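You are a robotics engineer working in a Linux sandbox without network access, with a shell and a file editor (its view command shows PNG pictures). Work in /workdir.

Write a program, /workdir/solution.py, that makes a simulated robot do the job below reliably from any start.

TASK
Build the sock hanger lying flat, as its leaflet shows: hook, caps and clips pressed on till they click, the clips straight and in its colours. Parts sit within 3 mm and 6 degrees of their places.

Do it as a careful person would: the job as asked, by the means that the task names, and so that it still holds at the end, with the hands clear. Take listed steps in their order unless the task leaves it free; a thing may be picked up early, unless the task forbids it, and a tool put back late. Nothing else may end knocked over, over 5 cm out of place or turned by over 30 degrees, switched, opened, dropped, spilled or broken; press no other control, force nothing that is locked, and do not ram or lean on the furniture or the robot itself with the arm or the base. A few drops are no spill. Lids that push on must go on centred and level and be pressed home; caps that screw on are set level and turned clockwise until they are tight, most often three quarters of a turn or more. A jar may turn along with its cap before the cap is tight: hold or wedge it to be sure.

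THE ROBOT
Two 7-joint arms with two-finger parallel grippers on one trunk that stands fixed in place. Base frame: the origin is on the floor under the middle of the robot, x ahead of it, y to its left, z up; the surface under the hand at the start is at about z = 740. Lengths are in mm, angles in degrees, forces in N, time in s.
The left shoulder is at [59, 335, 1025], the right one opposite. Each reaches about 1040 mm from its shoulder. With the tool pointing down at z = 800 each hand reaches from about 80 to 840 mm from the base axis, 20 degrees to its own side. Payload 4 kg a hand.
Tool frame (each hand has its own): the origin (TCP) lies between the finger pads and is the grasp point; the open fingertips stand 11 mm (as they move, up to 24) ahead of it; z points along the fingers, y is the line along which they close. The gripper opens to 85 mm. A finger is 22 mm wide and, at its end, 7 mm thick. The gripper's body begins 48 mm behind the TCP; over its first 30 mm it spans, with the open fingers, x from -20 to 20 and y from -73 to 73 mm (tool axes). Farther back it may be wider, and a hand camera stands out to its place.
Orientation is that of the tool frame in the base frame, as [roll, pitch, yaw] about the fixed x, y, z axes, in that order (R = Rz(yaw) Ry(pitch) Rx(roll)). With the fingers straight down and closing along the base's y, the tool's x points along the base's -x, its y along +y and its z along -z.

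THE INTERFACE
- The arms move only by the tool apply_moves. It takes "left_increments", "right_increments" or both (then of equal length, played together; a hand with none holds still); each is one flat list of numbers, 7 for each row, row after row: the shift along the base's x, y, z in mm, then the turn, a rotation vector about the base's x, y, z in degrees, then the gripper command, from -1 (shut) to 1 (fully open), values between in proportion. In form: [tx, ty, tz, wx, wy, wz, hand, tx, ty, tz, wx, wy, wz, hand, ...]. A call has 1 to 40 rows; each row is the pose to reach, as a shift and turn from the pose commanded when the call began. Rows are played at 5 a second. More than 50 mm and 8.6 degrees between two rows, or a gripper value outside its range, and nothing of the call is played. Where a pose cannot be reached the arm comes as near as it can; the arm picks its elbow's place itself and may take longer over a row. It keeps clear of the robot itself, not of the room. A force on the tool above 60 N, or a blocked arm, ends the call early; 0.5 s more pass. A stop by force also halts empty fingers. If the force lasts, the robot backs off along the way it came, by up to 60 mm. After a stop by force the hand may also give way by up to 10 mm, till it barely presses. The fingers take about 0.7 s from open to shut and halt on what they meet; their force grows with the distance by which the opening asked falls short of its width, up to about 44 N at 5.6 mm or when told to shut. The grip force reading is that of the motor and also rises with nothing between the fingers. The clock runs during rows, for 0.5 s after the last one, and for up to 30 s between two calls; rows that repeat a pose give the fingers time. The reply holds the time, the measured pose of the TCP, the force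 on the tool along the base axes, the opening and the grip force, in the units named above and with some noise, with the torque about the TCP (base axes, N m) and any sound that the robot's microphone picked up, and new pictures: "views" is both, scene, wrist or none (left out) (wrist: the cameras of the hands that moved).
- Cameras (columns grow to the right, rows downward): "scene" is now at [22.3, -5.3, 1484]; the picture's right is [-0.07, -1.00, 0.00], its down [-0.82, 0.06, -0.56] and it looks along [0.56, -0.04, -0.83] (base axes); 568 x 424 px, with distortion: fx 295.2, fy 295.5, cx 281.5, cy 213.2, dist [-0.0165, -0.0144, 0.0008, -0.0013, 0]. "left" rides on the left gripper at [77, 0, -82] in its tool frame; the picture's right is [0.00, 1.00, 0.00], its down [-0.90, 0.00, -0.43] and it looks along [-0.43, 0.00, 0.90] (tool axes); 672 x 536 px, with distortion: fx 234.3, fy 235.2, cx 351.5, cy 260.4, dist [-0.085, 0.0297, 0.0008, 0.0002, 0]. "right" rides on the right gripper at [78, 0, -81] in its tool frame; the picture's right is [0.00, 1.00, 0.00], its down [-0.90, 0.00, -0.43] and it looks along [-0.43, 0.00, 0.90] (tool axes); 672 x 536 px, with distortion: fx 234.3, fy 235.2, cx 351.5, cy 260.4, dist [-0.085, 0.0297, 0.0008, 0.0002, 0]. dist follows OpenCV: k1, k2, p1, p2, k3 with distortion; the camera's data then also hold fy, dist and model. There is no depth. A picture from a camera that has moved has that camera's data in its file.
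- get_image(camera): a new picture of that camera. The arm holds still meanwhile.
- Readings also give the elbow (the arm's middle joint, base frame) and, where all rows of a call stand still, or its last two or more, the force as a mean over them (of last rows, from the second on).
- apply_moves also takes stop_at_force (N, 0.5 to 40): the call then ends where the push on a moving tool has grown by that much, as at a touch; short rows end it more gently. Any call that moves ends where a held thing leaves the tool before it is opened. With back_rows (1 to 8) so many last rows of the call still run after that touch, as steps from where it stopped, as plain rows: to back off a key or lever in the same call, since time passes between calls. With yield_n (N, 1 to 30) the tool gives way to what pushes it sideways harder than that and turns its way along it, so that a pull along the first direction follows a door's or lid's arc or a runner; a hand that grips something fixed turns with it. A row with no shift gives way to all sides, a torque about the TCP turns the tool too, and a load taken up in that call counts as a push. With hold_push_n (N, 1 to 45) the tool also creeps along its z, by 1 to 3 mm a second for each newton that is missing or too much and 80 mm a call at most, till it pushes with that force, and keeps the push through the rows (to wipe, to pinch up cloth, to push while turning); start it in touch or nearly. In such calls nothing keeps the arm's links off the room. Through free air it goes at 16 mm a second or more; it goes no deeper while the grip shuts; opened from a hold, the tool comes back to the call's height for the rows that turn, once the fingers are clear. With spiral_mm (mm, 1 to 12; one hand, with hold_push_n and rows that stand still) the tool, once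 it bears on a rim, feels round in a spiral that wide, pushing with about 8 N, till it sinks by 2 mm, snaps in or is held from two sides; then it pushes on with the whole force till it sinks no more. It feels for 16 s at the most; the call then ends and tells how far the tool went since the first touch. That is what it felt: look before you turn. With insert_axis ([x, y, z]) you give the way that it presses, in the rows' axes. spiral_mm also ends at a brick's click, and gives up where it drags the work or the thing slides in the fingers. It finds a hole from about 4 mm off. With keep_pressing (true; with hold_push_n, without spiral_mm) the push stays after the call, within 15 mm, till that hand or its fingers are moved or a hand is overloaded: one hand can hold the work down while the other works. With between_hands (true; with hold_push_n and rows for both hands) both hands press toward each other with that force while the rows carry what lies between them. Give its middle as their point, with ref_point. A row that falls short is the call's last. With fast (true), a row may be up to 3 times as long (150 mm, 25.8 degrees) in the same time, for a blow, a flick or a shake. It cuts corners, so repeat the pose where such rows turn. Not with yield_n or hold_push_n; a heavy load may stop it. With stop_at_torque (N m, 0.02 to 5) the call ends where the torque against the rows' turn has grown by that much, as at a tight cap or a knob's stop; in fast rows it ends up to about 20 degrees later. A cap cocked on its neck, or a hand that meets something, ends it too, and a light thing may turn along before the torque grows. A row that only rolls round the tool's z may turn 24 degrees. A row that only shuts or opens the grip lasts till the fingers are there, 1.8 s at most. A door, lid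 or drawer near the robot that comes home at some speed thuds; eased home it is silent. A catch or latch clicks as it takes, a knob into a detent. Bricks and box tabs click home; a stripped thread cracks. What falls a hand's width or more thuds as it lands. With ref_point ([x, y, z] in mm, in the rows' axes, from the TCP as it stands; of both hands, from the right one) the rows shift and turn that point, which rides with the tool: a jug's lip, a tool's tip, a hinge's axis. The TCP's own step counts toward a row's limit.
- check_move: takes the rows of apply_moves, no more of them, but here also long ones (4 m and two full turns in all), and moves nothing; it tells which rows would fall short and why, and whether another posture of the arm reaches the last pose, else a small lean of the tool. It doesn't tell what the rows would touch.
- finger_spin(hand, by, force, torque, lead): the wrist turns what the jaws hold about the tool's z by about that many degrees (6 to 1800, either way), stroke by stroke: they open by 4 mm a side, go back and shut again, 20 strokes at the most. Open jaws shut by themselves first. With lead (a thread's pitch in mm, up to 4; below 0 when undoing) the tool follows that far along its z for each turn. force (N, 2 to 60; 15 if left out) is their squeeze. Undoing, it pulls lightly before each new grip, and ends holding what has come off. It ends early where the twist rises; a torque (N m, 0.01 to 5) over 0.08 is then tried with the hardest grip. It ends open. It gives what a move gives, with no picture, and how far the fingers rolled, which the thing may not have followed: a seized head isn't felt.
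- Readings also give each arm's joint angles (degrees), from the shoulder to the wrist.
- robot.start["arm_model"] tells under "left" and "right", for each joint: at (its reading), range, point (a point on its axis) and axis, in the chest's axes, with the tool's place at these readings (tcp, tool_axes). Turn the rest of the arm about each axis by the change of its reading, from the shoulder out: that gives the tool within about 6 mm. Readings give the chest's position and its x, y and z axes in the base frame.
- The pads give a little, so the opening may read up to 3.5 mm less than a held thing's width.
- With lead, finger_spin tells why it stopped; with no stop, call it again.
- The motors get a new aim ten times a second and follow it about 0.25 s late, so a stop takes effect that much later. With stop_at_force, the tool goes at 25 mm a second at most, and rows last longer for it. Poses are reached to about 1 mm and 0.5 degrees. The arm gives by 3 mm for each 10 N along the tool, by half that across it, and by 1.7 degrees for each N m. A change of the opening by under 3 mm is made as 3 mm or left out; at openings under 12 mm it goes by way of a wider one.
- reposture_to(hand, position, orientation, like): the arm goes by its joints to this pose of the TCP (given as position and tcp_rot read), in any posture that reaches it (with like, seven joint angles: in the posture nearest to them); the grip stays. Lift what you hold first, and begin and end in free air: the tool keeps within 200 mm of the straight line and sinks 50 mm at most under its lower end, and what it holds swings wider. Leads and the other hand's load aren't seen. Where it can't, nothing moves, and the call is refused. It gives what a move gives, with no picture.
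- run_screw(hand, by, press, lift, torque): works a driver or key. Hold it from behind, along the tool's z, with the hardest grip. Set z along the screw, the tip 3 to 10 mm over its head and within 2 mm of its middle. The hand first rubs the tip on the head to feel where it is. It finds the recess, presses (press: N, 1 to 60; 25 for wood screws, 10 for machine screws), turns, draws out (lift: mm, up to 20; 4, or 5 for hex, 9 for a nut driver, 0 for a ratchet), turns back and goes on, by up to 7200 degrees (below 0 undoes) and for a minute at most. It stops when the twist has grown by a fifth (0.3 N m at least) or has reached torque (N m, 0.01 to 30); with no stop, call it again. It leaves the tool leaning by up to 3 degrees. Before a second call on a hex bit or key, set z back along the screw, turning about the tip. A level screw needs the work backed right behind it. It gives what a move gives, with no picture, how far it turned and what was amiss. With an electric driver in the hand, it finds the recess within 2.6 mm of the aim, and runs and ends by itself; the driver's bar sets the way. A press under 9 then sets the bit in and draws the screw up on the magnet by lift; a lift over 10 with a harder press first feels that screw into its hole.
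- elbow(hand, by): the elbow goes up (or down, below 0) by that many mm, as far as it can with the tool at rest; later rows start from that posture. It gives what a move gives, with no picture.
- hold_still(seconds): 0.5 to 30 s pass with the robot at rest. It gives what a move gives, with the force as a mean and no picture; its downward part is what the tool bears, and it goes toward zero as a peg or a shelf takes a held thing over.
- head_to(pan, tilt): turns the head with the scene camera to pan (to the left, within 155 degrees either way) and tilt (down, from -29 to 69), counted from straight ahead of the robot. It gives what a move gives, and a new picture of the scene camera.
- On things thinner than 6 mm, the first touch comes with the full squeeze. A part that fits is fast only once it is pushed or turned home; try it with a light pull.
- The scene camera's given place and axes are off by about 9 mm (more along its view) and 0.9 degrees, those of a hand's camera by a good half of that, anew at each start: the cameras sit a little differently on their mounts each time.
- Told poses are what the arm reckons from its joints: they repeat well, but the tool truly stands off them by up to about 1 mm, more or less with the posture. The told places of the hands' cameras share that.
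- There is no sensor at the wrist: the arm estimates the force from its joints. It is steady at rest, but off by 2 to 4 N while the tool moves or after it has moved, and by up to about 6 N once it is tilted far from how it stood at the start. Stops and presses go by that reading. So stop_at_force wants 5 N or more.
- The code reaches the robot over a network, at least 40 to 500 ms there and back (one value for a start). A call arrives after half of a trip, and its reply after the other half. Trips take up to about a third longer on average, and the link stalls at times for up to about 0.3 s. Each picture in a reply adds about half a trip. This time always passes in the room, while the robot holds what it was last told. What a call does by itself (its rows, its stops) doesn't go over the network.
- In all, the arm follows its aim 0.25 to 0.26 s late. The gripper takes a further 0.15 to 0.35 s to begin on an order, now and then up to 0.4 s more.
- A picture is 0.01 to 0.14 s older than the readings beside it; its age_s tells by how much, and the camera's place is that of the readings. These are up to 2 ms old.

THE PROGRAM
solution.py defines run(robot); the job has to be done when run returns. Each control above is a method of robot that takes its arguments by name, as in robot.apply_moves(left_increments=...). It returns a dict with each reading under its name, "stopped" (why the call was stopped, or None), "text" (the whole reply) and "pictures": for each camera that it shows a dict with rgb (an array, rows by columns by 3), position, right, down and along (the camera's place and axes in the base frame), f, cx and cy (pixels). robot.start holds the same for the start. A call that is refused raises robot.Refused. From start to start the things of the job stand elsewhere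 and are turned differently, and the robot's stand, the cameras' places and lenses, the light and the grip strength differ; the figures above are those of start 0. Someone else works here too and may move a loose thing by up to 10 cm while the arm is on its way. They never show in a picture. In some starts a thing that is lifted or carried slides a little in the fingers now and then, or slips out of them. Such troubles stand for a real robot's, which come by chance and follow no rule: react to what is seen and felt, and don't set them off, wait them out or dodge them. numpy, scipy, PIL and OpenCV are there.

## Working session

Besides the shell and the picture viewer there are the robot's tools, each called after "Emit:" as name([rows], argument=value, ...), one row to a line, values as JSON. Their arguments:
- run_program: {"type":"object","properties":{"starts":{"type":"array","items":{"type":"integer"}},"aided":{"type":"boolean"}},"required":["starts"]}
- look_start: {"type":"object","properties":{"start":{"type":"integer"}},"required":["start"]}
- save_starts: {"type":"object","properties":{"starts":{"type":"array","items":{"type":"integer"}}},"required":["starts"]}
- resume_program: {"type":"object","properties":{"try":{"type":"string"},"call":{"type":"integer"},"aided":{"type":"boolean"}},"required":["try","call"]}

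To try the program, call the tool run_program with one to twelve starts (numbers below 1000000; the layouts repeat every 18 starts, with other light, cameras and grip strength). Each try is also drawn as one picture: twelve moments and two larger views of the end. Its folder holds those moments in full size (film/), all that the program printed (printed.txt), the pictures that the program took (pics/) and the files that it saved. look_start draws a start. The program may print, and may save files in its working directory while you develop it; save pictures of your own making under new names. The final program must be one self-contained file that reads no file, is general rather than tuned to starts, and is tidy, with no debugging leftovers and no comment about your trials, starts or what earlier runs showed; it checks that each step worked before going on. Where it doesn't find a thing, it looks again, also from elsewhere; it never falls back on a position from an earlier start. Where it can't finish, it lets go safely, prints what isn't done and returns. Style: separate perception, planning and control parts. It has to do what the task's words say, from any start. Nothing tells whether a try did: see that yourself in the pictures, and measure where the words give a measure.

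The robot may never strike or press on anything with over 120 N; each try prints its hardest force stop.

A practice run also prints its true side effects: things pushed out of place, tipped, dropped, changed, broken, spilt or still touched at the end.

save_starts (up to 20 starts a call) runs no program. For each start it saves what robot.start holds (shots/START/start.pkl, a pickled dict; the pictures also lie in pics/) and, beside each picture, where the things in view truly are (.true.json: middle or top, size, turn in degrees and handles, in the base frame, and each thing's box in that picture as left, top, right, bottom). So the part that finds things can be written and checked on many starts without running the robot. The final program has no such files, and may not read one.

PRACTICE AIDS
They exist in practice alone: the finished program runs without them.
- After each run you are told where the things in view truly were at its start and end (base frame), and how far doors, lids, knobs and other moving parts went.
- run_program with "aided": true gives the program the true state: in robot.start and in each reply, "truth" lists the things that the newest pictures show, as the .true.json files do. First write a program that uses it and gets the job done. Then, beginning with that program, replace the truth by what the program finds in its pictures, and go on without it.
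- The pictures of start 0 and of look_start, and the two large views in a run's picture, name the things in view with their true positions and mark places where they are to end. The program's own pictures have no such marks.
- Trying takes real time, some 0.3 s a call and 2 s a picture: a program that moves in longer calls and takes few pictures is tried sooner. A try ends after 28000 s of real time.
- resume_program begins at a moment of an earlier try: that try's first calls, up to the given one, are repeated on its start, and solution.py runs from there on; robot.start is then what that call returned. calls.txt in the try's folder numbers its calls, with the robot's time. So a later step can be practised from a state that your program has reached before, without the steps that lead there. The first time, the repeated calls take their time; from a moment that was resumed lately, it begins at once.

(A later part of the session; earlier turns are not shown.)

```bash
cd /workdir; cat src/40_kinematics.py src/44_plan.py
```

```text
# ======================================================================================
# Planning: the arm's reach and the room
# ======================================================================================

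CAMERA_IN_TOOL = np.array([77.0, 0.0, -82.0])
WRIST_IN_TOOL = np.array([0.0, 0.0, -310.0])
HAND_BALLS = np.array([  # x, y, z in the tool frame and radius
    [0, 0, 5, 22], [0, 30, -20, 22], [0, -30, -20, 22], [0, 52, -60, 23], [0, -52, -60, 23],
    [0, 0, -90, 42], [77, 0, -92, 34], [0, 0, -150, 48], [0, 0, -230, 48], [0, 0, -310, 55]], float)
ELBOW_RADIUS = 80.0
JOINT_MARGIN = np.array([8.0, 6.0, 8.0, 3.0, 8.0, 4.0, 8.0])
LEAST_ELBOW_BEND, LEAST_WRIST_BEND = 18.0, 14.0
JOINT_STIFFNESS = np.array([370.0] * 4 + [93.0] * 3)  # N m per radian
ROW_SHIFT, ROW_TURN = 45.0, 8.0


class Kinematics:
    """One arm's joints, and how they move when the tool is led along a path."""

    def __init__(self, start, side):
        model, chest = start['arm_model'][side], np.array(start['chest position'])
        self.zero = np.array(model['at'], float)
        self.points = np.array(model['point']) + chest
        self.axes = np.array(model['axis']) / np.linalg.norm(model['axis'], axis=1)[:, None]
        self.cross = np.array([np.cross(np.eye(3), axis) for axis in self.axes])
        self.tool = shift(*(np.array(model['tcp']) + chest))
        self.tool[:3, :3] = Rotation.from_matrix(np.array(model['tool_axes']).T).as_matrix()
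        limits = np.array(model['range'])
        self.low, self.high = limits[:, 0] + JOINT_MARGIN, limits[:, 1] - JOINT_MARGIN
        self.low[3], self.low[5] = LEAST_ELBOW_BEND, LEAST_WRIST_BEND
        self.shoulder = self.points[1]

    def forward(self, joints):
        """The tool's pose, a point on each joint's axis, and the Jacobian (m and rad)."""
        angles = np.radians(joints - self.zero)[:, None, None]
        turns = np.eye(3) + np.sin(angles) * self.cross + (1 - np.cos(angles)) * self.cross @ self.cross
        pose, points, axes = np.eye(4), np.empty((7, 3)), np.empty((7, 3))
        for i, (point, rotation) in enumerate(zip(self.points, turns)):
            points[i], axes[i] = pose[:3, :3] @ point + pose[:3, 3], pose[:3, :3] @ self.axes[i]
            pose[:3, :3] = pose[:3, :3] @ rotation
            pose[:3, 3] = points[i] - pose[:3, :3] @ point
        pose = pose @ self.tool
        return pose, points, np.vstack([np.cross(axes, pose[:3, 3] - points).T / 1000, axes.T])

    def follow(self, joints, goal):
        """The joints after the least motion that brings the tool to a near pose, or None."""
        for _ in range(8):
            pose, _, jacobian = self.forward(joints)
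            twist = goal[:3, :3] @ pose[:3, :3].T
            error = np.r_[(goal[:3, 3] - pose[:3, 3]) / 1000, (twist - twist.T)[[2, 0, 1], [1, 2, 0]] / 2]
            if np.abs(error).max() < 1e-3:
                return joints
            step = np.linalg.solve(jacobian @ jacobian.T + 1e-5 * np.eye(6), error)
            joints = joints + np.degrees(jacobian.T @ step)
        return None

    def give(self, joints, lever):
        """The shift and turn that have to be asked of the tool for each newton of push down at a lever."""
        jacobian = self.forward(joints)[2]
        motion = jacobian @ (jacobian.T @ np.r_[-UP, np.cross(lever / 1000, -UP)] / JOINT_STIFFNESS)
        return motion[:3] * 1000, np.degrees(motion[3:])

    def swivel(self, joints):
        """How far the elbow has swung to the left of its highest place."""
        points = self.forward(joints)[1]
        reach = points[5] - points[1]
        left = np.cross(UP, reach)
        top = np.cross(reach, left)
        elbow = points[3] - points[1]
        return np.degrees(np.arctan2(elbow @ left / np.linalg.norm(left), elbow @ top / np.linalg.norm(top)))

    def with_swivel(self, joints, swivel):
        """The joints that hold the tool still while the elbow swings to this angle, or None."""
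        pose = self.forward(joints)[0]
        for _ in range(30):
            now = self.swivel(joints)
            if abs(swivel - now) < 1:
                return joints
            idle = np.linalg.svd(self.forward(joints)[2])[2][-1]
            step = (swivel - now) / (self.swivel(joints + idle) - now)
            joints = self.follow(joints + idle * np.clip(step, -10, 10), pose)
            if joints is None:
                break
        return None

    def path(self, joints, start, goal, row_shift=ROW_SHIFT):
        """Evenly spaced poses to the goal, turning the way round that the wrist allows."""
        yaws = [heading(pose @ DOWN) for pose in (start, goal)]
        tilts = [rotation_vector(turn(z=-yaw) @ pose @ DOWN) for yaw, pose in zip(yaws, (start, goal))]
        reaches = [apply(pose, WRIST_IN_TOOL) - self.shoulder for pose in (start, goal)]
        swing = wrap(np.degrees(np.arctan2(reaches[1][1], reaches[1][0]) - np.arctan2(reaches[0][1], reaches[0][0])))
        sense = -np.sign(self.axes[6] @ self.tool[:3, 2])
        spin = wrap(yaws[1] - yaws[0])
        if abs(spin) > 20:
            spin = min((spin - 360, spin, spin + 360), key=lambda s: abs(joints[6] + sense * (s - swing)))
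        travel = goal[:3, 3] - start[:3, 3]
        count = int(np.ceil(max(1, np.linalg.norm(travel) / row_shift,
                                (abs(spin) + np.linalg.norm(tilts[1] - tilts[0])) / ROW_TURN)))
        return [shift(*(start[:3, 3] + s * travel)) @ turn(z=yaws[0] + s * spin)
                @ turn(*(tilts[0] + s * (tilts[1] - tilts[0]))) @ DOWN for s in np.arange(1, count + 1) / count]

    def rehearse(self, joints, goals, room, spare=0.0):
        """The joints after passing through the goals, or None if a limit or the room is in the way."""
        pose = self.forward(joints)[0]
        low, high = np.minimum(self.low + spare, joints - 2), np.maximum(self.high - spare, joints + 2)
        least = min(spare, self.clearance(joints, room) - 2)
        for goal in goals:
            for pose in self.path(joints, pose, goal):
                joints = self.follow(joints, pose)
                if joints is None or np.any(joints < low) or np.any(joints > high):
                    return None
                if self.clearance(joints, room) < least:
                    return None
        return joints

    def clearance(self, joints, room):
        pose, points, _ = self.forward(joints)
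        balls = np.vstack([np.c_[apply(pose, HAND_BALLS[:, :3]), HAND_BALLS[:, 3]],
                           np.c_[[(points[3] + points[5]) / 2, points[3]], [ELBOW_RADIUS] * 2],
                           np.c_[apply(pose, room.load), np.zeros(len(room.load))]])
        return room.clearance(balls[:, :3], balls[:, 3])


@dataclass
class Room:
    """What an arm has to keep clear of: the walls at the table's sides, the leaflet and the other hand."""
    middle: float = 0.0
    half_width: float = 500.0
    leaflet: np.ndarray = None  # the middle of its lower edge; x points to its back, y along the edge
    leaflet_width: float = TABLE_WIDTH
    other_hand: np.ndarray = None
    load: np.ndarray = field(default_factory=lambda: np.zeros((0, 3)))  # points of a held part, in the tool frame

    def clearance(self, centres, radii):
        gaps = self.half_width - np.abs(centres[:, 1] - self.middle)
        if self.other_hand is not None:
            apart = centres - self.other_hand
            gaps = np.minimum(gaps, np.linalg.norm(np.c_[apart[:, :2], np.minimum(apart[:, 2], 0)], axis=1) - 110)
        if self.leaflet is not None:
            x, y, z = apply(inverse(self.leaflet), centres).T
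            lean = np.radians(LEAFLET_LEAN)
            outside = np.array([z * np.sin(lean) - x * np.cos(lean), np.abs(y) - self.leaflet_width / 2,
                                z - LEAFLET_HEIGHT * np.cos(lean)])
            gaps = np.minimum(gaps, np.linalg.norm(np.maximum(outside, 0), axis=0))
        return float((gaps - radii).min() - 6)


class Reach:
    """Finds the ways by which one arm gets to poses."""
    SWING_HEIGHT = 880.0  # the elbow is swung only with the hand this high
    LONGEST, EASY = 718.0, (460.0, 650.0)  # distances from the shoulder to the wrist

    def __init__(self, kinematics, side):
        self.kinematics, self.outward = kinematics, 1 if side == 'left' else -1
        self.room, self.known = Room(), {}
        self.neutral = shift(500, 260 * self.outward, self.SWING_HEIGHT) @ tool_axes(0, 0)
        joints = kinematics.zero
        for pose in kinematics.path(joints, kinematics.tool, self.neutral):
            joints = kinematics.with_swivel(kinematics.follow(joints, pose), 0)
        self.postures = [kinematics.with_swivel(joints, swivel) for swivel in (0, 15, -15)]

    @property
    def parking(self):
        """Where the hand waits while the other works."""
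        aside = min(400, self.outward * self.room.middle + self.room.half_width - 140)
        return shift(250, self.outward * aside, 1000) @ tool_axes(0, 0)

    def set_room(self, **changes):
        self.room, self.known = replace(self.room, **changes), {}

    def stretch(self, wrists):
        return np.linalg.norm(wrists - self.kinematics.shoulder, axis=-1)

    def strain(self, wrists):
        """How far wrist places lie outside the easy range."""
        stretch = self.stretch(wrists)
        return np.maximum(0, np.maximum(self.EASY[0] - stretch, stretch - self.EASY[1]))

    def allows(self, pose, rise=50.0):
        """Whether the hand can come down to a pose from above."""
        if self.stretch(apply(pose, WRIST_IN_TOOL)) > self.LONGEST:
            return False
        key = (*np.round(pose[:3, 3] / 3), *np.round(pose[:3, :3] * 40).ravel(), rise)
            self.known[key] = any(self.kinematics.rehearse(joints, [shift(z=rise) @ pose, pose], self.room, 4) is not None
                                  for joints in self.postures)

    def route(self, joints, goals, then, load):
        """Legs to the goals, from which the arm can then go on, or None.

        A leg is a list of poses, and the joints to which the elbow is swung before it or None.
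        """
        kinematics, room = self.kinematics, replace(self.room, load=load)

        def onward(joints, legs, swivels):
            for swivel in swivels:
                start = joints if swivel is None else kinematics.with_swivel(joints, swivel)
                if start is None or kinematics.clearance(start, room) < min(0, kinematics.clearance(joints, room)):
                    continue
                end = kinematics.rehearse(start, legs[0] + (then if len(legs) == 1 else []), room)
                if end is None or swivel is None and len(legs) == 1 and abs(kinematics.swivel(end)) > 30:
                    continue
                rest = onward(end, legs[1:], (None, 0, 15, -15, 30, -30)) if len(legs) > 1 else []
                if rest is not None:
                    return [(None if swivel is None else start, legs[0])] + rest
            return None

        pose = kinematics.forward(joints)[0]
        high = at_height(pose, max(pose[2, 3], self.SWING_HEIGHT))
        for legs in ([goals], [[high], goals], [[self.neutral], goals], [[high], [self.neutral], goals]):
            route = onward(joints, legs, [None])
            if route:
                return route
        return None

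    def viewpoints(self, point, gap, yaw, pitch, roll=0.0, ray=-27.0):
        """Poses from which the camera sees a point from that far, along a ray that many degrees off the fingers."""
        outward = np.r_[(point - self.kinematics.shoulder)[:2], 0]
        for lean in (0, 10, -10, 20, -20, 30):
            axes = turn(*np.cross(outward, UP) * lean / np.linalg.norm(outward)) @ tool_axes(yaw, pitch, roll)
            sight = CAMERA_IN_TOOL + gap * np.array([np.sin(np.radians(ray)), 0, np.cos(np.radians(ray))])
            yield shift(*(point - apply(axes, sight))) @ axes


# ======================================================================================
# Planning: grasps, and which part goes where next
# ======================================================================================

FINGER = np.array([[x, y, -back] for x in np.linspace(-11, 11, 9)
                   for y, back in ((0, 0), (3.5, 0), (7.5, 0), (7.5, 9), (9, 18), (19, 31), (30, 45))])
BODY = np.array([[x, y, z] for x in (-20, 0, 20) for y, z in ((0, -47), (40, -47), (40, -24), (58, -55), (75, -85))]
                + [[x, y, z] for x, z in ((55, -82), (100, -66), (110, -90)) for y in (0, 24)], float)
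CARRY_HEIGHT = 42.0  # of anything's lowest point above the board
RELEASE_GAP = 9.0  # by how much the fingers open to let go
MOUNT_PITCHES = (12, 20, 4, -6, 28)
MOUNT_HOLDS = {  # how far along a part it is held for mounting, how high the fingertips are and how wide it is there
    'hook': (0.0, 7.3, 15.0), 'link': (0.0, 2.5, 12.0), 'cap': (0.0, 2.0, 16.0), 'clip': (-22.0, 2.7, 18.6)}
STATIONS = {  # where else it can be held, across its length
    'frame': [(0, -22), (0, 22)], 'bar': [(0, -46), (0, 46), (0, -93), (0, 93)], 'hook': [(0, 0), (52, 0)],
    'link': [(0, 0), (12, 0), (-12, 0)], 'clip': [(-24, 0), (-44, 0), (-58, 0)], 'cap': [(0, 0)]}
HOVERS = {  # where a held part waits beside its seat, so that the camera sees both: ahead and outward
    'hook': (-60, 0), 'link': (-40, 35), 'cap': (0, 25), 'clip': (-16, 0)}
HOVER_HEIGHT = 22.0
TIP_BY_PITCH, TIP_BY_ROLL = 76.0, 55.0  # how far a cap or a long part is tipped before it falls the rest of the way


def hand_points(width, opening, margin=0.0):
    """Points on the hand's underside while its fingers go from one opening to another."""
    half = np.vstack([FINGER * [1 + margin / 11, 1, 1] + [0, gap / 2, finger_reach(gap)]
                      for gap in np.linspace(width, opening + 2 * margin, 4)] + [BODY])
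    return np.vstack([half, half * [1, -1, 1]])


def headroom(relief, tool, points):
    points = apply(tool, points)
    return float((points[:, 2] - relief.at(points)).min())


def fingers_on(point, pitch, width, yaw=0.0, roll=0.0):
    """The tool's pose with the pads on both sides of a point and their lowest corner at its height."""
    sense = 1.0 if pitch >= 0 else -1.0
    return (shift(*point) @ turn(z=yaw) @ turn(x=roll) @ shift(-sense * 11 * max(0.0, 1 - abs(pitch) / 45))
            @ tool_axes(0, pitch) @ shift(sense * 11, 0, -finger_reach(width)))


def mount_hold(kind, pitch):
    """The tool's pose in the axes of a part that it is to mount."""
    along, height, width = MOUNT_HOLDS[kind]
    tool = fingers_on((along, 0, height), pitch, width)
    if kind == 'clip':  # as near to the eye as the rail lets the fingers come
        tool = shift(-RAIL_WIDTH / 2 - 1.7 - apply(tool, [11, 0, finger_reach(width)])[0]) @ tool
    return tool


def hover_pose(slot, place):
    ahead, outward = HOVERS[slot.kind]
    return place @ shift(ahead, outward * np.sign(slot.seat[1, 3]), HOVER_HEIGHT)


def pressing_poses(slot, place):
    """Poses at which the shut fingertips rest on a part, as near to its pin as they can without touching that."""
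    if slot.kind == 'cap':
        return [place @ fingers_on((0, 0, 12), pitch, 0) for pitch in (0, 8, 16, 24)]
    sense, pitches = (1, (10, 20, 30)) if slot.kind == 'hook' else (-1, (-8, -2, 4))
    return [place @ shift(sense * (5.8 + 4 * max(0.0, sense * np.tan(np.radians(pitch)))), 0, 14)
            @ tool_axes(0, pitch) @ shift(sense * 11, 0, -finger_reach(0)) for pitch in pitches]


def alike_poses(part):
    """The poses in which a part would look as it does."""
    turns = range(0, 360, 30) if part.kind == 'cap' and part.rest != 1 else (0, 180) if (
        part.kind == 'link' and part.rest == 0) else (0,)
    axis = part.lean[:3, 2]
    return sorted((turned_about(part.pose, part.middle, axis * angle) for angle in turns),
                  key=lambda pose: abs(replace(part, pose=pose).yaw))


def squared(pose, point, across):
    """A part's pose after the jaws have turned its nearest axis onto the line along which they close."""
    cosines = across @ pose[:3, :3]
    nearest = np.argmax(np.abs(cosines))
    twist = np.cross(pose[:3, nearest] * np.sign(cosines[nearest]), across)
    return turned_about(pose, point, np.degrees(twist / np.sinc(np.arcsin(min(1.0, np.linalg.norm(twist))) / np.pi)))


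def tipped(part):
    """The attitude in which a part is let go to bring it nearer to upright, and the rest in which it lands."""
    vector = rotation_vector(RESTS[part.kind][part.rest])
    angle = np.linalg.norm(vector)
    if part.rest == 0:
        return turn(), 0
    axis, square = vector / angle, 90 * round(angle / 90)
    if part.kind == 'cap':
        axis = np.abs(axis)
    landing = turn(*axis * (square - 90))
    return (turn(*axis * (square - (TIP_BY_PITCH if part.kind == 'cap' else TIP_BY_ROLL))),
            int(np.argmax([np.trace(inverse(rest) @ landing) for rest in RESTS[part.kind]])))


@dataclass
class Grasp:
    part: Part
    tool: np.ndarray
    grip: np.ndarray  # the part's pose in the tool frame once the jaws have shut
    width: float
    opening: float


@dataclass
class Plan:
    side: str
    grasp: Grasp
    slot: Slot = None  # where the part is mounted
    target: np.ndarray = None  # or else its pose when it is let go


def mount_grasps(part, pitch, relief):
    """Grasps from which an upright part can go straight onto its pin."""
    width = MOUNT_HOLDS[part.kind][2]
    for pose in alike_poses(part):
        pose = lying(part.kind, 0, *part.middle[:2], heading(pose), part.middle[2] - MIDDLES[part.kind][2])
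        tool = pose @ mount_hold(part.kind, pitch)
        for gap in (16, 10, 6):
            if headroom(relief, tool, hand_points(width, width + gap, 1.5)) > 1.2:
                yield Grasp(part, tool, inverse(tool) @ pose, width, width + gap)
                break


def any_grasps(part, relief):
    """All grasps that move a part as it lies, the best first."""
    kind, rated = part.kind, []
    if part.rest == 0:
        attitudes = [(pitch, roll) for roll in (0, 12, -12) for pitch in (8, -4, 20, -16, 32)]
    else:
        attitudes = [(50, 0), (-26, 0)] if kind == 'cap' else [(0, 0), (14, 0), (-14, 0)]
    stations = [(0, 0)] * (kind == 'bar') + STATIONS[kind]
    for pose, (rank, station) in itertools.product(alike_poses(part)[:12], enumerate(stations)):
        yaw = replace(part, pose=pose).yaw + (90 if kind in ('frame', 'bar') else 0)
        axes = shift(*apply(pose, [*station, MIDDLES[kind][2]])) @ turn(z=yaw)
        points = apply(inverse(axes) @ pose, CLOUDS[kind])
        points = points[(np.abs(points[:, 0]) < 10) & (np.abs(points[:, 1]) < 28)]
        width = float(np.ptp(points[:, 1]))
        middle = apply(axes, [0, (points[:, 1].min() + points[:, 1].max()) / 2, 0])
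        bottom, top = axes[2, 3] + points[:, 2].min(), axes[2, 3] + points[:, 2].max()
        lowest = bottom + (7.5 if part.rest and kind != 'cap' else -2.0)
        for flip, (order, (pitch, roll)), gap in itertools.product((0, 180), enumerate(attitudes), (26, 16, 10, 6)):
            tool = fingers_on((*middle[:2], 0), pitch, width, yaw + flip, roll)
            tips = max(2.0 - headroom(relief, tool, hand_points(width, width + gap, 1.5)), lowest)
            depth = min(top - tips, 7.0)
            if depth > 3 and (top - tips > 4 or tips > lowest):
                tool = shift(z=tips) @ tool
                grip = inverse(tool) @ squared(pose, middle, tool[:3, 1])
                cost = 4 * (7 - depth) + 60 / gap + rank + order / 2 + abs(wrap(yaw + flip)) / 90
                rated.append((cost, Grasp(part, tool, grip, width, width + gap)))
    return [grasp for _, grasp in sorted(rated, key=lambda pair: pair[0])]


def let_go_at(grasp, pose, level):
    """A held part's pose, raised or lowered till it or the opening hand just meets a level."""
    hand = apply(pose @ inverse(grasp.grip), hand_points(grasp.width, grasp.width + RELEASE_GAP))
    return shift(z=level - min(apply(pose, HULLS[grasp.part.kind])[:, 2].min(), hand[:, 2].min() - 1)) @ pose


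class Planner:
    """Chooses the next part, the arm and the grasp, and where the part goes."""
    PLACE_TOLERANCE = {'frame': (12.0, 4.0), 'bar': (3.0, 0.8)}

    def __init__(self, scene, reaches):
        self.scene, self.reaches = scene, reaches

    def in_place(self, part, slot):
        """Whether the frame or the bar lies well enough for the next step."""
        offset, (far, askew) = inverse(self.scene.place(slot)) @ part.pose, self.PLACE_TOLERANCE[slot.kind]
        return part.rest == 0 and np.hypot(*offset[:2, 3]) < far and abs(heading(offset)) < askew

    def next_plan(self, slots, side):
        """What to do next toward filling the slots, or None if no part for them is known or can be taken."""
        scene = self.scene
        sides = sorted(SIDES, key=lambda other: other != side)
        loose = sorted(scene.loose, key=lambda part: (part.failures, part not in scene.fresh))
        zone = scene.relief(scene.planned())
        for part in loose:
            if part.kind not in ('frame', 'bar') and part.failures < 3 and self.crowds(part, zone, slots):
                plan = self.transfer(part, sides, scene.planned())
                if plan:
                    return plan
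        pairs = [(part, slot) for part in loose for slot in slots if (part.kind, part.colour) == (slot.kind, slot.colour)]
        for _, equals in itertools.groupby(pairs, key=lambda pair: pair[0].failures):
            equals = sorted(equals, key=lambda pair: (
                pair[0] not in scene.fresh, self.nearer_side(pair[0].middle) != side,
                np.linalg.norm(pair[0].middle - place_of(scene.place(pair[1])))))
            for plan_for in (self.direct, self.by_way_of_the_board):
                for part, slot in equals:
                    plan = plan_for(part, slot, sides)
                    if plan:
                        return plan
        return None

    def crowds(self, part, zone, slots):
        """Whether a part lies where the hanger is to be, and isn't about to go into it."""
        if part is self.scene.passed_on:
            return False
        return zone.space(apply(part.pose, CLOUDS[part.kind][::5])).min() < 14

    def nearer_side(self, point):
        return 'left' if point[1] > 0 else 'right'

    def direct(self, part, slot, sides):
        """A plan that takes a part straight to its slot."""
        scene, place = self.scene, self.scene.place(slot)
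        relief = scene.relief(scene.others(part))
        if part.rest:
            return None
        if slot.kind in ('frame', 'bar'):
            for grasp, side in itertools.product(any_grasps(part, relief)[:40], sides):
                target = let_go_at(grasp, place, scene.level)
                if self.reaches[side].allows(grasp.tool) and self.reaches[side].allows(target @ inverse(grasp.grip)):
                    return Plan(side, grasp, target=target)
            return None
        uncertain = part.kind == 'link' and not relief.on_board(apply(part.pose, HULLS['link'])).all()
        if part.tilt > 3 or uncertain or part.doubted:
            return None
        for pitches, side in itertools.product((MOUNT_PITCHES[:3], MOUNT_PITCHES[3:]), sides):
            reach = self.reaches[side]
            for pitch in pitches:
                grip = inverse(mount_hold(slot.kind, pitch))
                if reach.allows(place @ inverse(grip), 15) and reach.allows(hover_pose(slot, place) @ inverse(grip), 25):
                    for grasp in mount_grasps(part, pitch, relief):
                        if reach.allows(grasp.tool):
                            return Plan(side, grasp, slot)
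        return None

    def by_way_of_the_board(self, part, slot, sides):
        """A plan that lays a part down where and how it is easier to take for its slot."""
        place = self.scene.place(slot)
        taker = self.nearer_side(place_of(place))
        return self.transfer(part, sorted(sides, key=lambda side: side != taker), [Part(slot.kind, slot.colour, place)]
                             * (slot.kind != 'bar'), taker)

    def transfer(self, part, sides, keep_free, taker=None):
        scene = self.scene
        grasps = any_grasps(part, scene.relief(scene.others(part)))
        for some in (grasps[:12], grasps[12:]):
            for side in sides:
                for grasp in itertools.islice((grasp for grasp in some if self.reaches[side].allows(grasp.tool)), 6):
                    target = self.free_spot(grasp, side, keep_free, taker)
                    if target is not None:
                        return Plan(side, grasp, target=target)
        return None

    def free_spot(self, grasp, side, keep_free, taker=None):
        """The pose in which to let a held part go on the board, well within the reach of the arm that takes it next."""
        scene, part, options = self.scene, grasp.part, []
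        standing, reserved = scene.relief(scene.others(part)), scene.relief(scene.others(part) + keep_free)
        attitude, rest = tipped(part)
        spots = apply(scene.board, TopView((0, 0, 0), (156, 420), 12).points.reshape(-1, 3))
        spots = spots[reserved.space(spots) > 16]
        for yaw in heading(scene.board) + np.arange(-180, 180, 30):
            pose = let_go_at(grasp, turn(z=yaw) @ attitude @ shift(*-np.array(MIDDLES[part.kind], float)), 0.0)
            tool = pose @ inverse(grasp.grip)
            hand = apply(tool, hand_points(grasp.width, grasp.width + RELEASE_GAP))
            footprint = spots[:, None] + apply(lying(part.kind, rest, 0, 0, yaw, 0), CLOUDS[part.kind][::40])
            space = np.minimum(reserved.space(footprint).min(1),
                               standing.space(spots[:, None] + hand[hand[:, 2] < 30][::3]).min(1) + 7)
            again = lying(part.kind, rest, 0, 0, yaw, 0) @ (mount_hold(part.kind, 12) if part.kind in MOUNT_HOLDS
                                                            and rest == 0 else inverse(grasp.grip))
            cost = (4 * np.maximum(0, 26 - space) + 0.5 * self.reaches[side].strain(spots + apply(tool, WRIST_IN_TOOL))
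                    + self.reaches[taker or side].strain(spots + apply(again, WRIST_IN_TOOL))
                    + 0.15 * abs(yaw) + 0.04 * np.linalg.norm(spots - part.middle, axis=1)
                    + 8 * apply(pose, HULLS[part.kind])[:, 2].min())
            usable = ((space > 12) & standing.on_board(footprint, 8).all(1)
                      & (self.reaches[side].stretch(spots + apply(tool, WRIST_IN_TOOL)) < Reach.LONGEST - 8))
            if apply(pose, HULLS[part.kind])[:, 2].min() < 8:
                options += [(cost[i], shift(*spots[i]) @ pose) for i in np.argsort(cost + 1e6 * ~usable)[[0, 8, 40]]
                            if usable[i]]
        for _, pose in sorted(options, key=lambda option: option[0]):
            if self.reaches[side].allows(pose @ inverse(grasp.grip)):
                return pose
        return None
```

```bash
cd /workdir; cat src/60_arm.py src/70_job.py
```

```text
# ======================================================================================
# Control: one arm
# ======================================================================================

FULL_OPENING = 85.0


class Arm:
    """Moves one arm, and keeps track of what it reads and holds."""

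    def __init__(self, robot, side):
        self.robot, self.side, self.camera = robot, side, Camera()
        self.kinematics = Kinematics(robot.start, side)
        self.reach = Reach(self.kinematics, side)
        self.clicked, self.grasp = False, None
        self.read(robot.start)
        self.aim, self.opening = self.pose, FULL_OPENING

    def read(self, reply):
        self.pose = shift(*reply[self.side + '_position'])
        self.pose[:3, :3] = Rotation.from_euler('xyz', reply[self.side + '_tcp_rot'], degrees=True).as_matrix()
        self.joints = np.array(reply[self.side + '_joint angles'], float)
        self.force = np.array(reply.get(self.side + '_mean force', reply[self.side + '_contact_force']), float)
        self.width = reply[self.side + '_width']
        self.clicked |= any(sound in str(reply.get('heard')) for sound in ('snap', 'click'))

    @property
    def held(self):
        """The part in the fingers, where it is now."""
        return self.grasp and replace(self.grasp.part, pose=self.pose @ self.grasp.grip)

    def look(self):
        return View(self.robot.get_image(camera=self.side)['pictures'][self.side], self.camera, self.pose, self.width)

    def play(self, poses, pressing=False, **options):
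        """Plays poses as rows. Returns why the arm stopped early, or None."""
        grip = float(np.clip(2 * self.opening / FULL_OPENING - 1, -1, 1))
        stopped = None
        while poses and not stopped:
            rows = []
            for pose in poses[:40]:
                twist = rotation_vector(pose @ inverse(self.aim))
                if rows and np.linalg.norm(twist) > 165:
                    break
                rows.append([*(pose[:3, 3] - self.aim[:3, 3]), *twist, grip])
            reply = self.robot.apply_moves(**{self.side + '_increments': np.ravel(rows).tolist()}, **options)
            self.read(reply)
            self.aim, poses = poses[len(rows) - 1], poses[len(rows):]
            stopped = reply['stopped'] or ('out of reach' if 'out of reach' in reply['text'] else None)
        if stopped or not pressing:  # in free air the next rows count from the pose that was really reached
            self.aim = self.pose
        return stopped

    def rows(self, goals, row_shift=ROW_SHIFT):
        """Poses through the goals; the arm dwells at each, so that it cuts no corner."""
        poses, joints = [self.aim], self.joints
        for goal in goals:
            leg = self.kinematics.path(joints, poses[-1], goal, row_shift)
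            poses += leg + [goal] * (1 if goal is goals[-1] else 2)
            for pose in leg if goal is not goals[-1] else ():
                followed = self.kinematics.follow(joints, pose)
                joints = joints if followed is None else followed
        return poses[1:]

    def move(self, *goals, row_shift=ROW_SHIFT):
        """Goes straight through the goals in free air."""
        stopped = self.play(self.rows(goals, row_shift))
        if stopped:
            raise Trouble(f'the {self.side} arm was stopped: {stopped}')

    def try_going(self, *goals, then=()):
        """Goes to the goals by a way that leaves the arm able to go on. Returns whether there is one."""
        load = apply(self.grasp.grip, HULLS[self.grasp.part.kind][::4]) if self.grasp else np.zeros((0, 3))
        route = self.reach.route(self.joints, list(goals), list(then), load)
        for posture, leg in route or ():
            if posture is not None:
                angles = Rotation.from_matrix(self.pose[:3, :3]).as_euler('xyz', degrees=True)
                self.read(self.robot.reposture_to(hand=self.side, position=self.pose[:3, 3].tolist(),
                                                  orientation=angles.tolist(), like=posture.tolist()))
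                self.aim = self.pose
            self.move(*leg)
        return route is not None

    def go(self, *goals, then=()):
        if not self.try_going(*goals, then=then):
            raise Trouble(f'the {self.side} arm finds no way')

    def raised(self, pose, level):
        """A pose, lifted till the hand and its load are clear of all that lies on the board."""
        points = hand_points(0, FULL_OPENING)
        if self.grasp:
            points = np.vstack([points, apply(self.grasp.grip, HULLS[self.grasp.part.kind])])
        return shift(z=max(0.0, level + CARRY_HEIGHT - apply(pose, points)[:, 2].min())) @ pose

    def set_opening(self, opening):
        self.opening = opening
        self.play([self.aim])

    def settle(self, goal):
        """Goes to a near pose, and again from a little higher till it is reached closely."""
        self.move(goal, row_shift=12)
        for _ in range(2):
            if distance(self.pose, goal) > 0.3:
                self.move(shift(z=4) @ goal, goal)

    def lower(self, goal, force, row_shift):
        """Goes toward a goal till something is touched. Returns how far above the goal the hand stays."""
        stopped = self.play(self.rows([goal], row_shift), stop_at_force=force)
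        if stopped and 'force' not in stopped:
            raise Trouble(f'the {self.side} arm was stopped: {stopped}')
        return self.pose[2, 3] - goal[2, 3]

    def press(self, point, forces, most_sinking):
        """Pushes straight down at a point that the hand is touching, harder and harder till it clicks, and relaxes."""
        start = self.aim
        travel, twist = self.kinematics.give(self.joints, point - place_of(start))

        def push_to(first, last, base):
            steps = np.linspace(first, last, int(abs(last - first) // 7) + 2)[1:]
            return [shift(*(place_of(base) + load * travel)) @ turn(*load * twist) @ shift(*-place_of(base)) @ base
                    for load in [*steps, last, last]]

        load = 0.0
        for force in forces:
            if self.clicked or self.force[2] > max(forces) - 3 or start[2, 3] - self.pose[2, 3] > most_sinking:
                break
            more = np.clip(force - self.force[2], 3, 22)
            stopped = self.play(push_to(load, load + more, start), pressing=True)
            load += more
            if stopped:
                return
        self.play(push_to(load, 0.0, at_height(start, self.pose[2, 3] + 0.3)))


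# ======================================================================================
# Control: the job
# ======================================================================================

MOST_TROUBLES, MOST_STEPS = 25, 400
PRESS_FORCES = (20, 32, 42, 50, 52)
PIN_DEPTH = 8.0  # how far a part goes down its pin


class PinSearch:
    """Where to try next for a pin that was missed: the likeliest place that no touch has ruled out."""
    STEP, SCATTER, CAPTURE = 0.1, 0.9, 0.65

    def __init__(self):
        self.offsets = TopView((0, 0, 0), (3.5, 3.5), self.STEP).points
        self.odds = np.exp(-np.linalg.norm(self.offsets, axis=2) / self.SCATTER)

    def next_offset(self):
        odds = cv2.GaussianBlur(self.odds, (0, 0), 0.6 * self.CAPTURE / self.STEP)
        return self.offsets[np.unravel_index(np.argmax(odds), odds.shape)]

    def missed(self, offset):
        self.odds *= 0.02 + ramp(np.linalg.norm((self.offsets - offset)[..., :2], axis=2), self.CAPTURE, 0.6)


class Builder:
    """Looks, plans and acts, one part at a time, till the hanger is built."""

    def __init__(self, robot):
        self.robot = robot
        self.arms = {side: Arm(robot, side) for side in SIDES}
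        self.arm, self.scene, self.planner = self.arms['left'], None, None

    # ---- getting to know the workplace

    def set_room(self, **changes):
        for arm in self.arms.values():
            arm.reach.set_room(**changes)

    def use(self, side):
        """Makes an arm the working one, with the other parked."""
        if side != self.arm.side:
            self.park()
            self.arm = self.arms[side]

    def park(self):
        self.arm.go(self.arm.reach.parking)

    def view_of(self, point, gap, yaws=(0,), pitch=12.0, roll=0.0, ray=-27.0):
        """A picture of a point by the working hand, or None if it can't get there."""
        arm = self.arm
        arm.opening = FULL_OPENING
        for yaw in yaws:
            for pose in arm.reach.viewpoints(np.asarray(point, float), gap, yaw, pitch, roll, ray):
                if arm.try_going(arm.raised(pose, self.scene.level)):
                    return arm.look()
        return None

    def find_workplace(self):
        for ahead, pitch in ((380, 20), (420, 35), (400, 5)):
            views = []
            for arm in self.arms.values():
                arm.go(shift(ahead, 280 * arm.reach.outward, 1000) @ tool_axes(0, pitch))
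                views.append(arm.look())
            board = find_board(views)
            if board is None:
                continue
            for view in views:
                view.camera.cast = measure_cast(view, board)
            frame = find_frame(views, board)
            if frame is not None:
                return Scene(board, 40.0, frame)
        raise Trouble('the board with the frame is nowhere to be seen')

    def survey(self):
        """Looks over the working hand's half of the table, and learns from the frame how its camera sits."""
        scene, arm = self.scene, self.arm
        outward, first_mount = arm.reach.outward, arm.camera.mount
        for _ in range(3):
            views = [self.view_of(apply(scene.board, [ahead, 280 * outward, 0]), 330, pitch=pitch, ray=-pitch)
                     for ahead, pitch in ((-30, 0), (70, 15))]
            views += [self.view_of(apply(scene.frame.pose, [25, 0, 10]), gap, [yaw * outward], 10, roll * outward, -10)
                      for gap, yaw, roll in ((250, -70, 0), (250, 60, 0), (220, 0, -25), (160, 0, 0), (300, 0, 0))]
            views = [view for view in views if view]
            frame, found = calibrate(views, scene.frame.pose)
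            if found > 0.8:
                arm.camera.calibrated = True
                scene.frame.pose = frame
                return views
            arm.camera.mount = first_mount
            frame = find_frame(views[-1:], scene.board)
            scene.frame.pose = scene.frame.pose if frame is None else frame
        raise Trouble(f"the {arm.side} camera's pictures of the frame don't agree")

    def read_leaflet(self):
        """Finds the leaflet and reads the clips' colours from it."""
        scene = self.scene
        for aside in (0, -120, 120):
            view = self.view_of(apply(scene.board, [190, aside, 0]), 260, pitch=18, ray=0)
            scene.leaflet = view and find_leaflet(view, scene.board)
            if scene.leaflet is None:
                continue
            self.set_room(leaflet=scene.leaflet, leaflet_width=LEAFLET_WIDTH + 20)
            scene.observe(view, apply(scene.board, [190, aside, 0]), 250)
            plan = apply(scene.leaflet, on_leaflet(PLAN_MIDDLE, 30.0))
            for side, gap in itertools.product(sorted(SIDES, key=lambda side: side != self.arm.side), (180, 160, 200)):
                self.use(side)
                view = self.view_of(plan, gap, [heading(scene.leaflet)], pitch=20, ray=5)
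                leaflet = view and find_leaflet(view, scene.board)
                colours = leaflet is not None and read_colours(view, leaflet)
                if colours:
                    return colours
        raise Trouble("the leaflet can't be read")

    def get_ready(self):
        scene = self.scene = self.find_workplace()
        self.set_room(middle=scene.board[1, 3], half_width=TABLE_WIDTH / 2 - 10,
                      leaflet=scene.board @ shift(BOARD_DEPTH / 2 + 40, 0, -BOARD_THICKNESS))
        for arm, other in itertools.permutations(self.arms.values()):
            arm.reach.set_room(other_hand=place_of(other.reach.parking) + [30, 0, 0])
        self.arm, views, levels = self.arms['right'], [], []
        for side in SIDES:
            self.use(side)
            views += self.survey()
            levels.append(scene.frame.pose[2, 3] + FACE_SEEMS_LOWER)
        board = level_fit(views, BOARD, 'wood', at_height(scene.board, np.mean(levels)), [10, 5, 3])[0]
        scene.board, scene.rim = board, find_rim(views, board)
        scene.frame.pose = at_height(scene.frame.pose, scene.level)
        scene.steps = building_steps(*self.read_leaflet())
        for view in views:
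            height = view.pose[2, 3] - scene.level
            if height > 270:
                scene.observe(view, place_of(view.pose), 0.95 * height)
        scene.fresh = []
        self.planner = Planner(scene, {side: arm.reach for side, arm in self.arms.items()})

    # ---- looking for things

    def look_around(self, point, gap, radius, yaw=0.0):
        """Brings what is known around a point up to date. Returns the picture, or None."""
        view = self.view_of(point, gap, yaw + np.array([0, 45, -45, 90, -90, 180]))
        if view:
            self.scene.observe(view, point, radius)
        return view

    def look_at(self, part, yaw):
        scene = self.scene
        if part is scene.frame:
            self.review()
            scene.fresh = [part]
        elif not self.look_around(part.middle, 290 if part.kind == 'bar' else 185, 110, yaw):
            raise Trouble(f"the {part.name} can't be seen")

    def review(self):
        """Looks at the whole work from above."""
        scene = self.scene
        middle = apply(scene.frame.pose, [-40, 0, 0])
        for gap, yaw in ((290, 0), (350, 30), (350, -30)):
            view = self.view_of(middle, gap, [yaw, yaw + 45, yaw - 45], pitch=10, ray=-18)
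            if view and scene.locate_work(view):
                scene.observe(view, middle, 240)
                return view
        raise Trouble("the work can't be found")

    def search(self, slots):
        """Goes over the table till a new part for one of the slots shows."""
        scene, names = self.scene, {f'{slot.colour} {slot.kind}' for slot in slots}
        for part in scene.loose:
            part.failures += part.name in names
        known = [part for part in scene.loose if part.name in names]
        stops = [part.middle for part in known]
        stops += [apply(scene.board, [x, y, 0]) for y in (0, 220, 440, -220, -440) for x in (-120, 20, 170)]
        self.searches += 1
        for point in stops:
            self.use(self.planner.nearer_side(point))
            self.look_around(point, 250 - 25 * (self.searches % 3), 170, yaw=40 * (self.searches % 3 - 1))
            if self.planner.next_plan(slots, self.arm.side):
                return
        raise Trouble(f'no {" or ".join(sorted(names))} can be found and taken')

    def check_load(self, view):
        """Sees how the held part really lies in the fingers."""
        arm = self.arm
        part = find_held(view, arm.held)
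        if arm.width < arm.grasp.width / 2 - 2:
            raise Trouble(f'the {part.name} has slipped out of the fingers')
        if part.score > 0.45:
            arm.grasp.grip = inverse(arm.pose) @ part.pose
        return part.score > 0.45

    # ---- handling parts

    def pick(self, grasp):
        arm, part, level = self.arm, grasp.part, self.scene.level
        above = shift(z=24) @ grasp.tool
        arm.opening = grasp.opening
        arm.go(arm.raised(above, level), above, then=[grasp.tool])
        arm.settle(above)
        if arm.lower(grasp.tool, 10, 4) > 2:
            raise Trouble(f'the fingers met something at the {part.name}')
        arm.set_opening(0)
        if not max(3.0, grasp.width / 2) < arm.width < grasp.opening - 2:
            raise Trouble(f'the fingers missed the {part.name}')
        missed_by = inverse(grasp.tool) @ arm.pose
        grasp.grip = shift(0, missed_by[1, 3], 0) @ inverse(missed_by) @ grasp.grip
        arm.grasp = grasp
        self.scene.take(part)
        arm.move(shift(z=8) @ arm.pose, arm.raised(arm.pose, level), row_shift=20)

    def let_go(self):
        """Opens the fingers a little, and draws them back and up."""
        arm = self.arm
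        arm.set_opening(arm.width + RELEASE_GAP)
        arm.grasp = None
        back = arm.pose @ shift(z=-22) if arm.pose[2, 2] > -0.85 else shift(z=14) @ arm.pose
        arm.move(back, arm.raised(back, self.scene.level), row_shift=15)

    def lay_down(self, target):
        """Carries the held part to a pose on the board and lets it go there."""
        arm, scene, part = self.arm, self.scene, self.arm.grasp.part
        tool = target @ inverse(arm.grasp.grip)
        arm.go(arm.raised(tool, scene.level), then=[tool])
        view = arm.look()
        self.check_load(view)
        scene.observe(view, apply(target, MIDDLES[part.kind]), 100, arm.held)
        if scene.relief(scene.others(part)).space(apply(target, CLOUDS[part.kind])).min() < 3:
            raise Trouble(f'something lies where the {part.name} was to go')
        tool = let_go_at(arm.grasp, target, scene.level) @ inverse(arm.grasp.grip)
        arm.move(shift(z=22) @ tool)
        arm.lower(tool, 8, 4)
        rest = tipped(part)[1]
        landed = replace(arm.held, pose=arm.held.pose @ inverse(tipped(part)[0]), rest=0)
        part.pose = lying(part.kind, rest, *arm.held.middle[:2], landed.yaw, scene.level)
        part.rest, part.doubted = rest, False
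        scene.loose.append(part)
        scene.fresh, scene.passed_on = [], part
        self.let_go()

    def thread(self, start, goal, tries):
        """Lowers an eye from just above its pin to well down it. Returns whether it went on."""
        arm, search = self.arm, PinSearch()
        for _ in range(tries):
            offset = shift(*search.next_offset())
            arm.settle(offset @ start)
            if arm.lower(offset @ goal, 8, 1.5) < 0.62 * (start[2, 3] - goal[2, 3] - 3):
                return True
            search.missed(place_of(arm.pose) - place_of(start))
            arm.move(shift(z=start[2, 3] - arm.pose[2, 3] + 1) @ arm.pose)
        return False

    def thread_link(self, slot, tries):
        """Tilts the link onto the bar's pin first, then draws the bar along till the frame's pin fits too."""
        arm, scene = self.arm, self.scene
        seat, tool = scene.place(slot), inverse(arm.grasp.grip)
        pin = apply(scene.bar.pose, [0, slot.seat[1, 3], END_PIN_TOP])
        tilted = turn(z=heading(seat)) @ turn(y=-5) @ shift(RAIL_SPACING / 2)
        start, goal = (shift(*pin + height * UP) @ tilted @ tool for height in (3, -5.5))
        arm.move(shift(z=6) @ start, row_shift=20)
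        if not self.thread(start, goal, tries):
            return False
        pin = apply(seat, [-RAIL_SPACING / 2, 0, pin[2] - seat[2, 3] - 5.5])
        if not self.thread(shift(*pin) @ tilted @ tool, shift(z=0.5) @ seat @ tool, 2 * tries):
            return False
        arm.lower(at_height(arm.pose, (seat @ tool)[2, 3]), 8, 1.5)
        return True

    def bring_onto_pin(self, slot):
        arm, scene = self.arm, self.scene
        rails = [scene.frame, scene.bar] if slot.kind == 'link' else [getattr(scene, slot.base)]
        for tries in (3, 5, 8):
            hover, seat = (pose @ inverse(arm.grasp.grip) for pose in (hover_pose(slot, scene.place(slot)), scene.place(slot)))
            arm.go(arm.raised(hover, scene.level), hover, then=[seat])
            view = arm.look()
            if not self.check_load(view):
                raise Trouble(f'the part for {slot.name} is held badly')
            if min([scene.track(view, rail, arm.held) for rail in rails]) < 0.5:
                raise Trouble('the work has moved')
            seat = scene.place(slot) @ inverse(arm.grasp.grip)
            lowest = shift(z=4 if slot.kind == 'hook' else 0) @ seat
            if headroom(scene.relief(scene.others(None)), lowest, hand_points(arm.width, arm.width + RELEASE_GAP, -1)) < 0:
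                raise Trouble(f'the fingers have no room at {slot.name}')
            if slot.kind == 'link':
                done = self.thread_link(slot, tries)
            else:
                arm.move(at_height(seat, hover[2, 3]), row_shift=20)
                done = self.thread(shift(z=PIN_DEPTH + 3) @ seat, seat, tries)
            if done:
                return
            arm.move(arm.raised(arm.pose, scene.level), row_shift=10)
        raise Trouble(f"the pin for {slot.name} wasn't found")

    def press_with_fingertips(self, slot, place):
        """Presses a part that sits on its pin with the shut fingertips."""
        arm, level = self.arm, self.scene.level
        for pose in pressing_poses(slot, place):
            above = shift(z=12) @ pose
            if arm.try_going(arm.raised(above, level), then=[pose]):
                arm.set_opening(0)
                arm.settle(above)
                if arm.lower(shift(z=-3) @ pose, 8, 1.5) < 7:
                    arm.press(apply(arm.pose, [0, 0, finger_reach(0)]), PRESS_FORCES, 5)
                arm.move(arm.raised(arm.pose, level), row_shift=15)
                return

    def mount(self, slot):
        """Brings the held part onto its pin, presses it home and checks it."""
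        arm, scene, part = self.arm, self.scene, self.arm.grasp.part
        arm.clicked = False
        self.bring_onto_pin(slot)
        place = at_height(arm.held.pose, scene.place(slot)[2, 3])
        if slot.kind in ('cap', 'clip'):
            arm.lower(shift(z=-2) @ at_height(arm.pose, (place @ inverse(arm.grasp.grip))[2, 3]), 8, 1.5)
            arm.press((place_of(place) + place_of(arm.pose)) / 2, PRESS_FORCES, 4)
        part.pose = place
        scene.loose.append(part)
        try:
            self.let_go()
            if slot.kind != 'link' and not arm.clicked:
                self.press_with_fingertips(slot, place)
        finally:
            if arm.clicked:
                scene.fill(slot, part)
        if slot.kind != 'link' and not arm.clicked:
            raise Trouble(f"{slot.name} didn't click")
        self.check_seat(slot, part)

    def check_seat(self, slot, part):
        arm, scene = self.arm, self.scene
        arm.set_opening(FULL_OPENING)
        view = arm.look()
        scene.loose = [other for other in scene.loose if other is not part]
        offset, found = scene.seat_error(view, slot)
        if slot.kind == 'link':
            if found < 0.4 or np.hypot(*offset[:2, 3]) > 2.5 or abs(heading(offset)) > 3:
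                scene.loose.append(part)
                raise Trouble(f"{slot.name} doesn't lie on its pins")
            scene.fill(slot, part)

    # ---- the job

    def advance(self, slots):
        """Takes one step toward filling the slots."""
        scene, planner = self.scene, self.planner
        for part, slot in itertools.product(scene.fresh, slots):
            if part.kind == slot.kind in ('frame', 'bar') and planner.in_place(part, slot):
                return scene.fill(slot, part)
        for part, slot in itertools.product(scene.loose, slots):
            if part.kind == slot.kind in ('frame', 'bar') and planner.in_place(part, slot):
                self.part = part
                return self.look_at(part, part.yaw + 90)
        plan = planner.next_plan(slots, self.arm.side)
        if plan is None:
            return self.search(slots)
        self.part = plan.grasp.part
        if plan.side != self.arm.side or self.part not in scene.fresh:
            self.use(plan.side)
            return self.look_at(self.part, heading(plan.grasp.tool @ DOWN))
        self.pick(plan.grasp)
        if plan.slot:
            self.mount(plan.slot)
        else:
            self.lay_down(plan.target)

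    def recover(self):
        """After trouble: frees the hand, and looks again at all that may have changed."""
        arm, scene = self.arm, self.scene
        if arm.grasp:
            arm.set_opening(0)
        if arm.grasp and arm.width < arm.grasp.width / 2 - 2:
            if arm.grasp.part is scene.frame:
                scene.loose.append(scene.frame)
            arm.grasp = None
        if not arm.grasp and arm.opening == 0 and arm.width > 2:
            arm.set_opening(arm.width + RELEASE_GAP)
        below = np.r_[arm.pose[:2, 3], scene.level]
        arm.move(arm.raised(arm.pose, scene.level), row_shift=10)
        if arm.grasp:
            keep_free = [] if arm.grasp.part.kind in ('frame', 'bar') else scene.planned()
            target = self.planner.free_spot(arm.grasp, arm.side, keep_free)
            target = self.planner.free_spot(arm.grasp, arm.side, []) if target is None else target
            if target is None:
                raise Trouble(f'there is no room for the {arm.grasp.part.name}')
            self.lay_down(target)
        self.review()
        self.look_around(below, 230, 170)
        scene.fresh = []

    def build(self):
        troubles, disturbed, self.part, self.searches = 0, False, None, 0
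        for _ in range(MOST_STEPS):
            try:
                if disturbed:
                    self.recover()
                    disturbed = False
                slots = self.scene.next_slots()
                if not slots:
                    return
                self.advance(slots)
            except (Trouble, self.robot.Refused) as trouble:
                troubles, disturbed = troubles + 1, True
                print(f'Trouble: {trouble}')
                if troubles > MOST_TROUBLES:
                    raise Trouble('too much went wrong') from trouble
                if self.part:
                    self.part.failures += 1
                    self.part.doubted = bool(self.arm.grasp) or self.part.failures > 1
                    self.part = None
        raise Trouble('the job makes no headway')

    def withdraw(self):
        """Sets down whatever is held and takes the hand away."""
        arm = self.arm
        if arm.grasp:
            held = apply(arm.held.pose, HULLS[arm.held.kind])
            arm.lower(shift(z=self.scene.level - BOARD_THICKNESS - held[:, 2].min()) @ arm.pose, 8, 4)
            self.let_go()
        if self.scene:
            arm.move(arm.raised(arm.pose, self.scene.level), row_shift=10)
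            self.park()


def run(robot):
    builder = Builder(robot)
    for stage in (lambda: (builder.get_ready(), builder.build()), builder.withdraw):
        try:
            stage()
        except (Trouble, robot.Refused) as trouble:
            print(f'Stopped: {trouble}')
    slots = builder.scene.slots if builder.scene else []
    undone = [slot.name for slot in slots if not slot.filled] if slots else ['the whole hanger']
    print('Not done: ' + ', '.join(undone) if undone else 'The sock hanger is built.')
```

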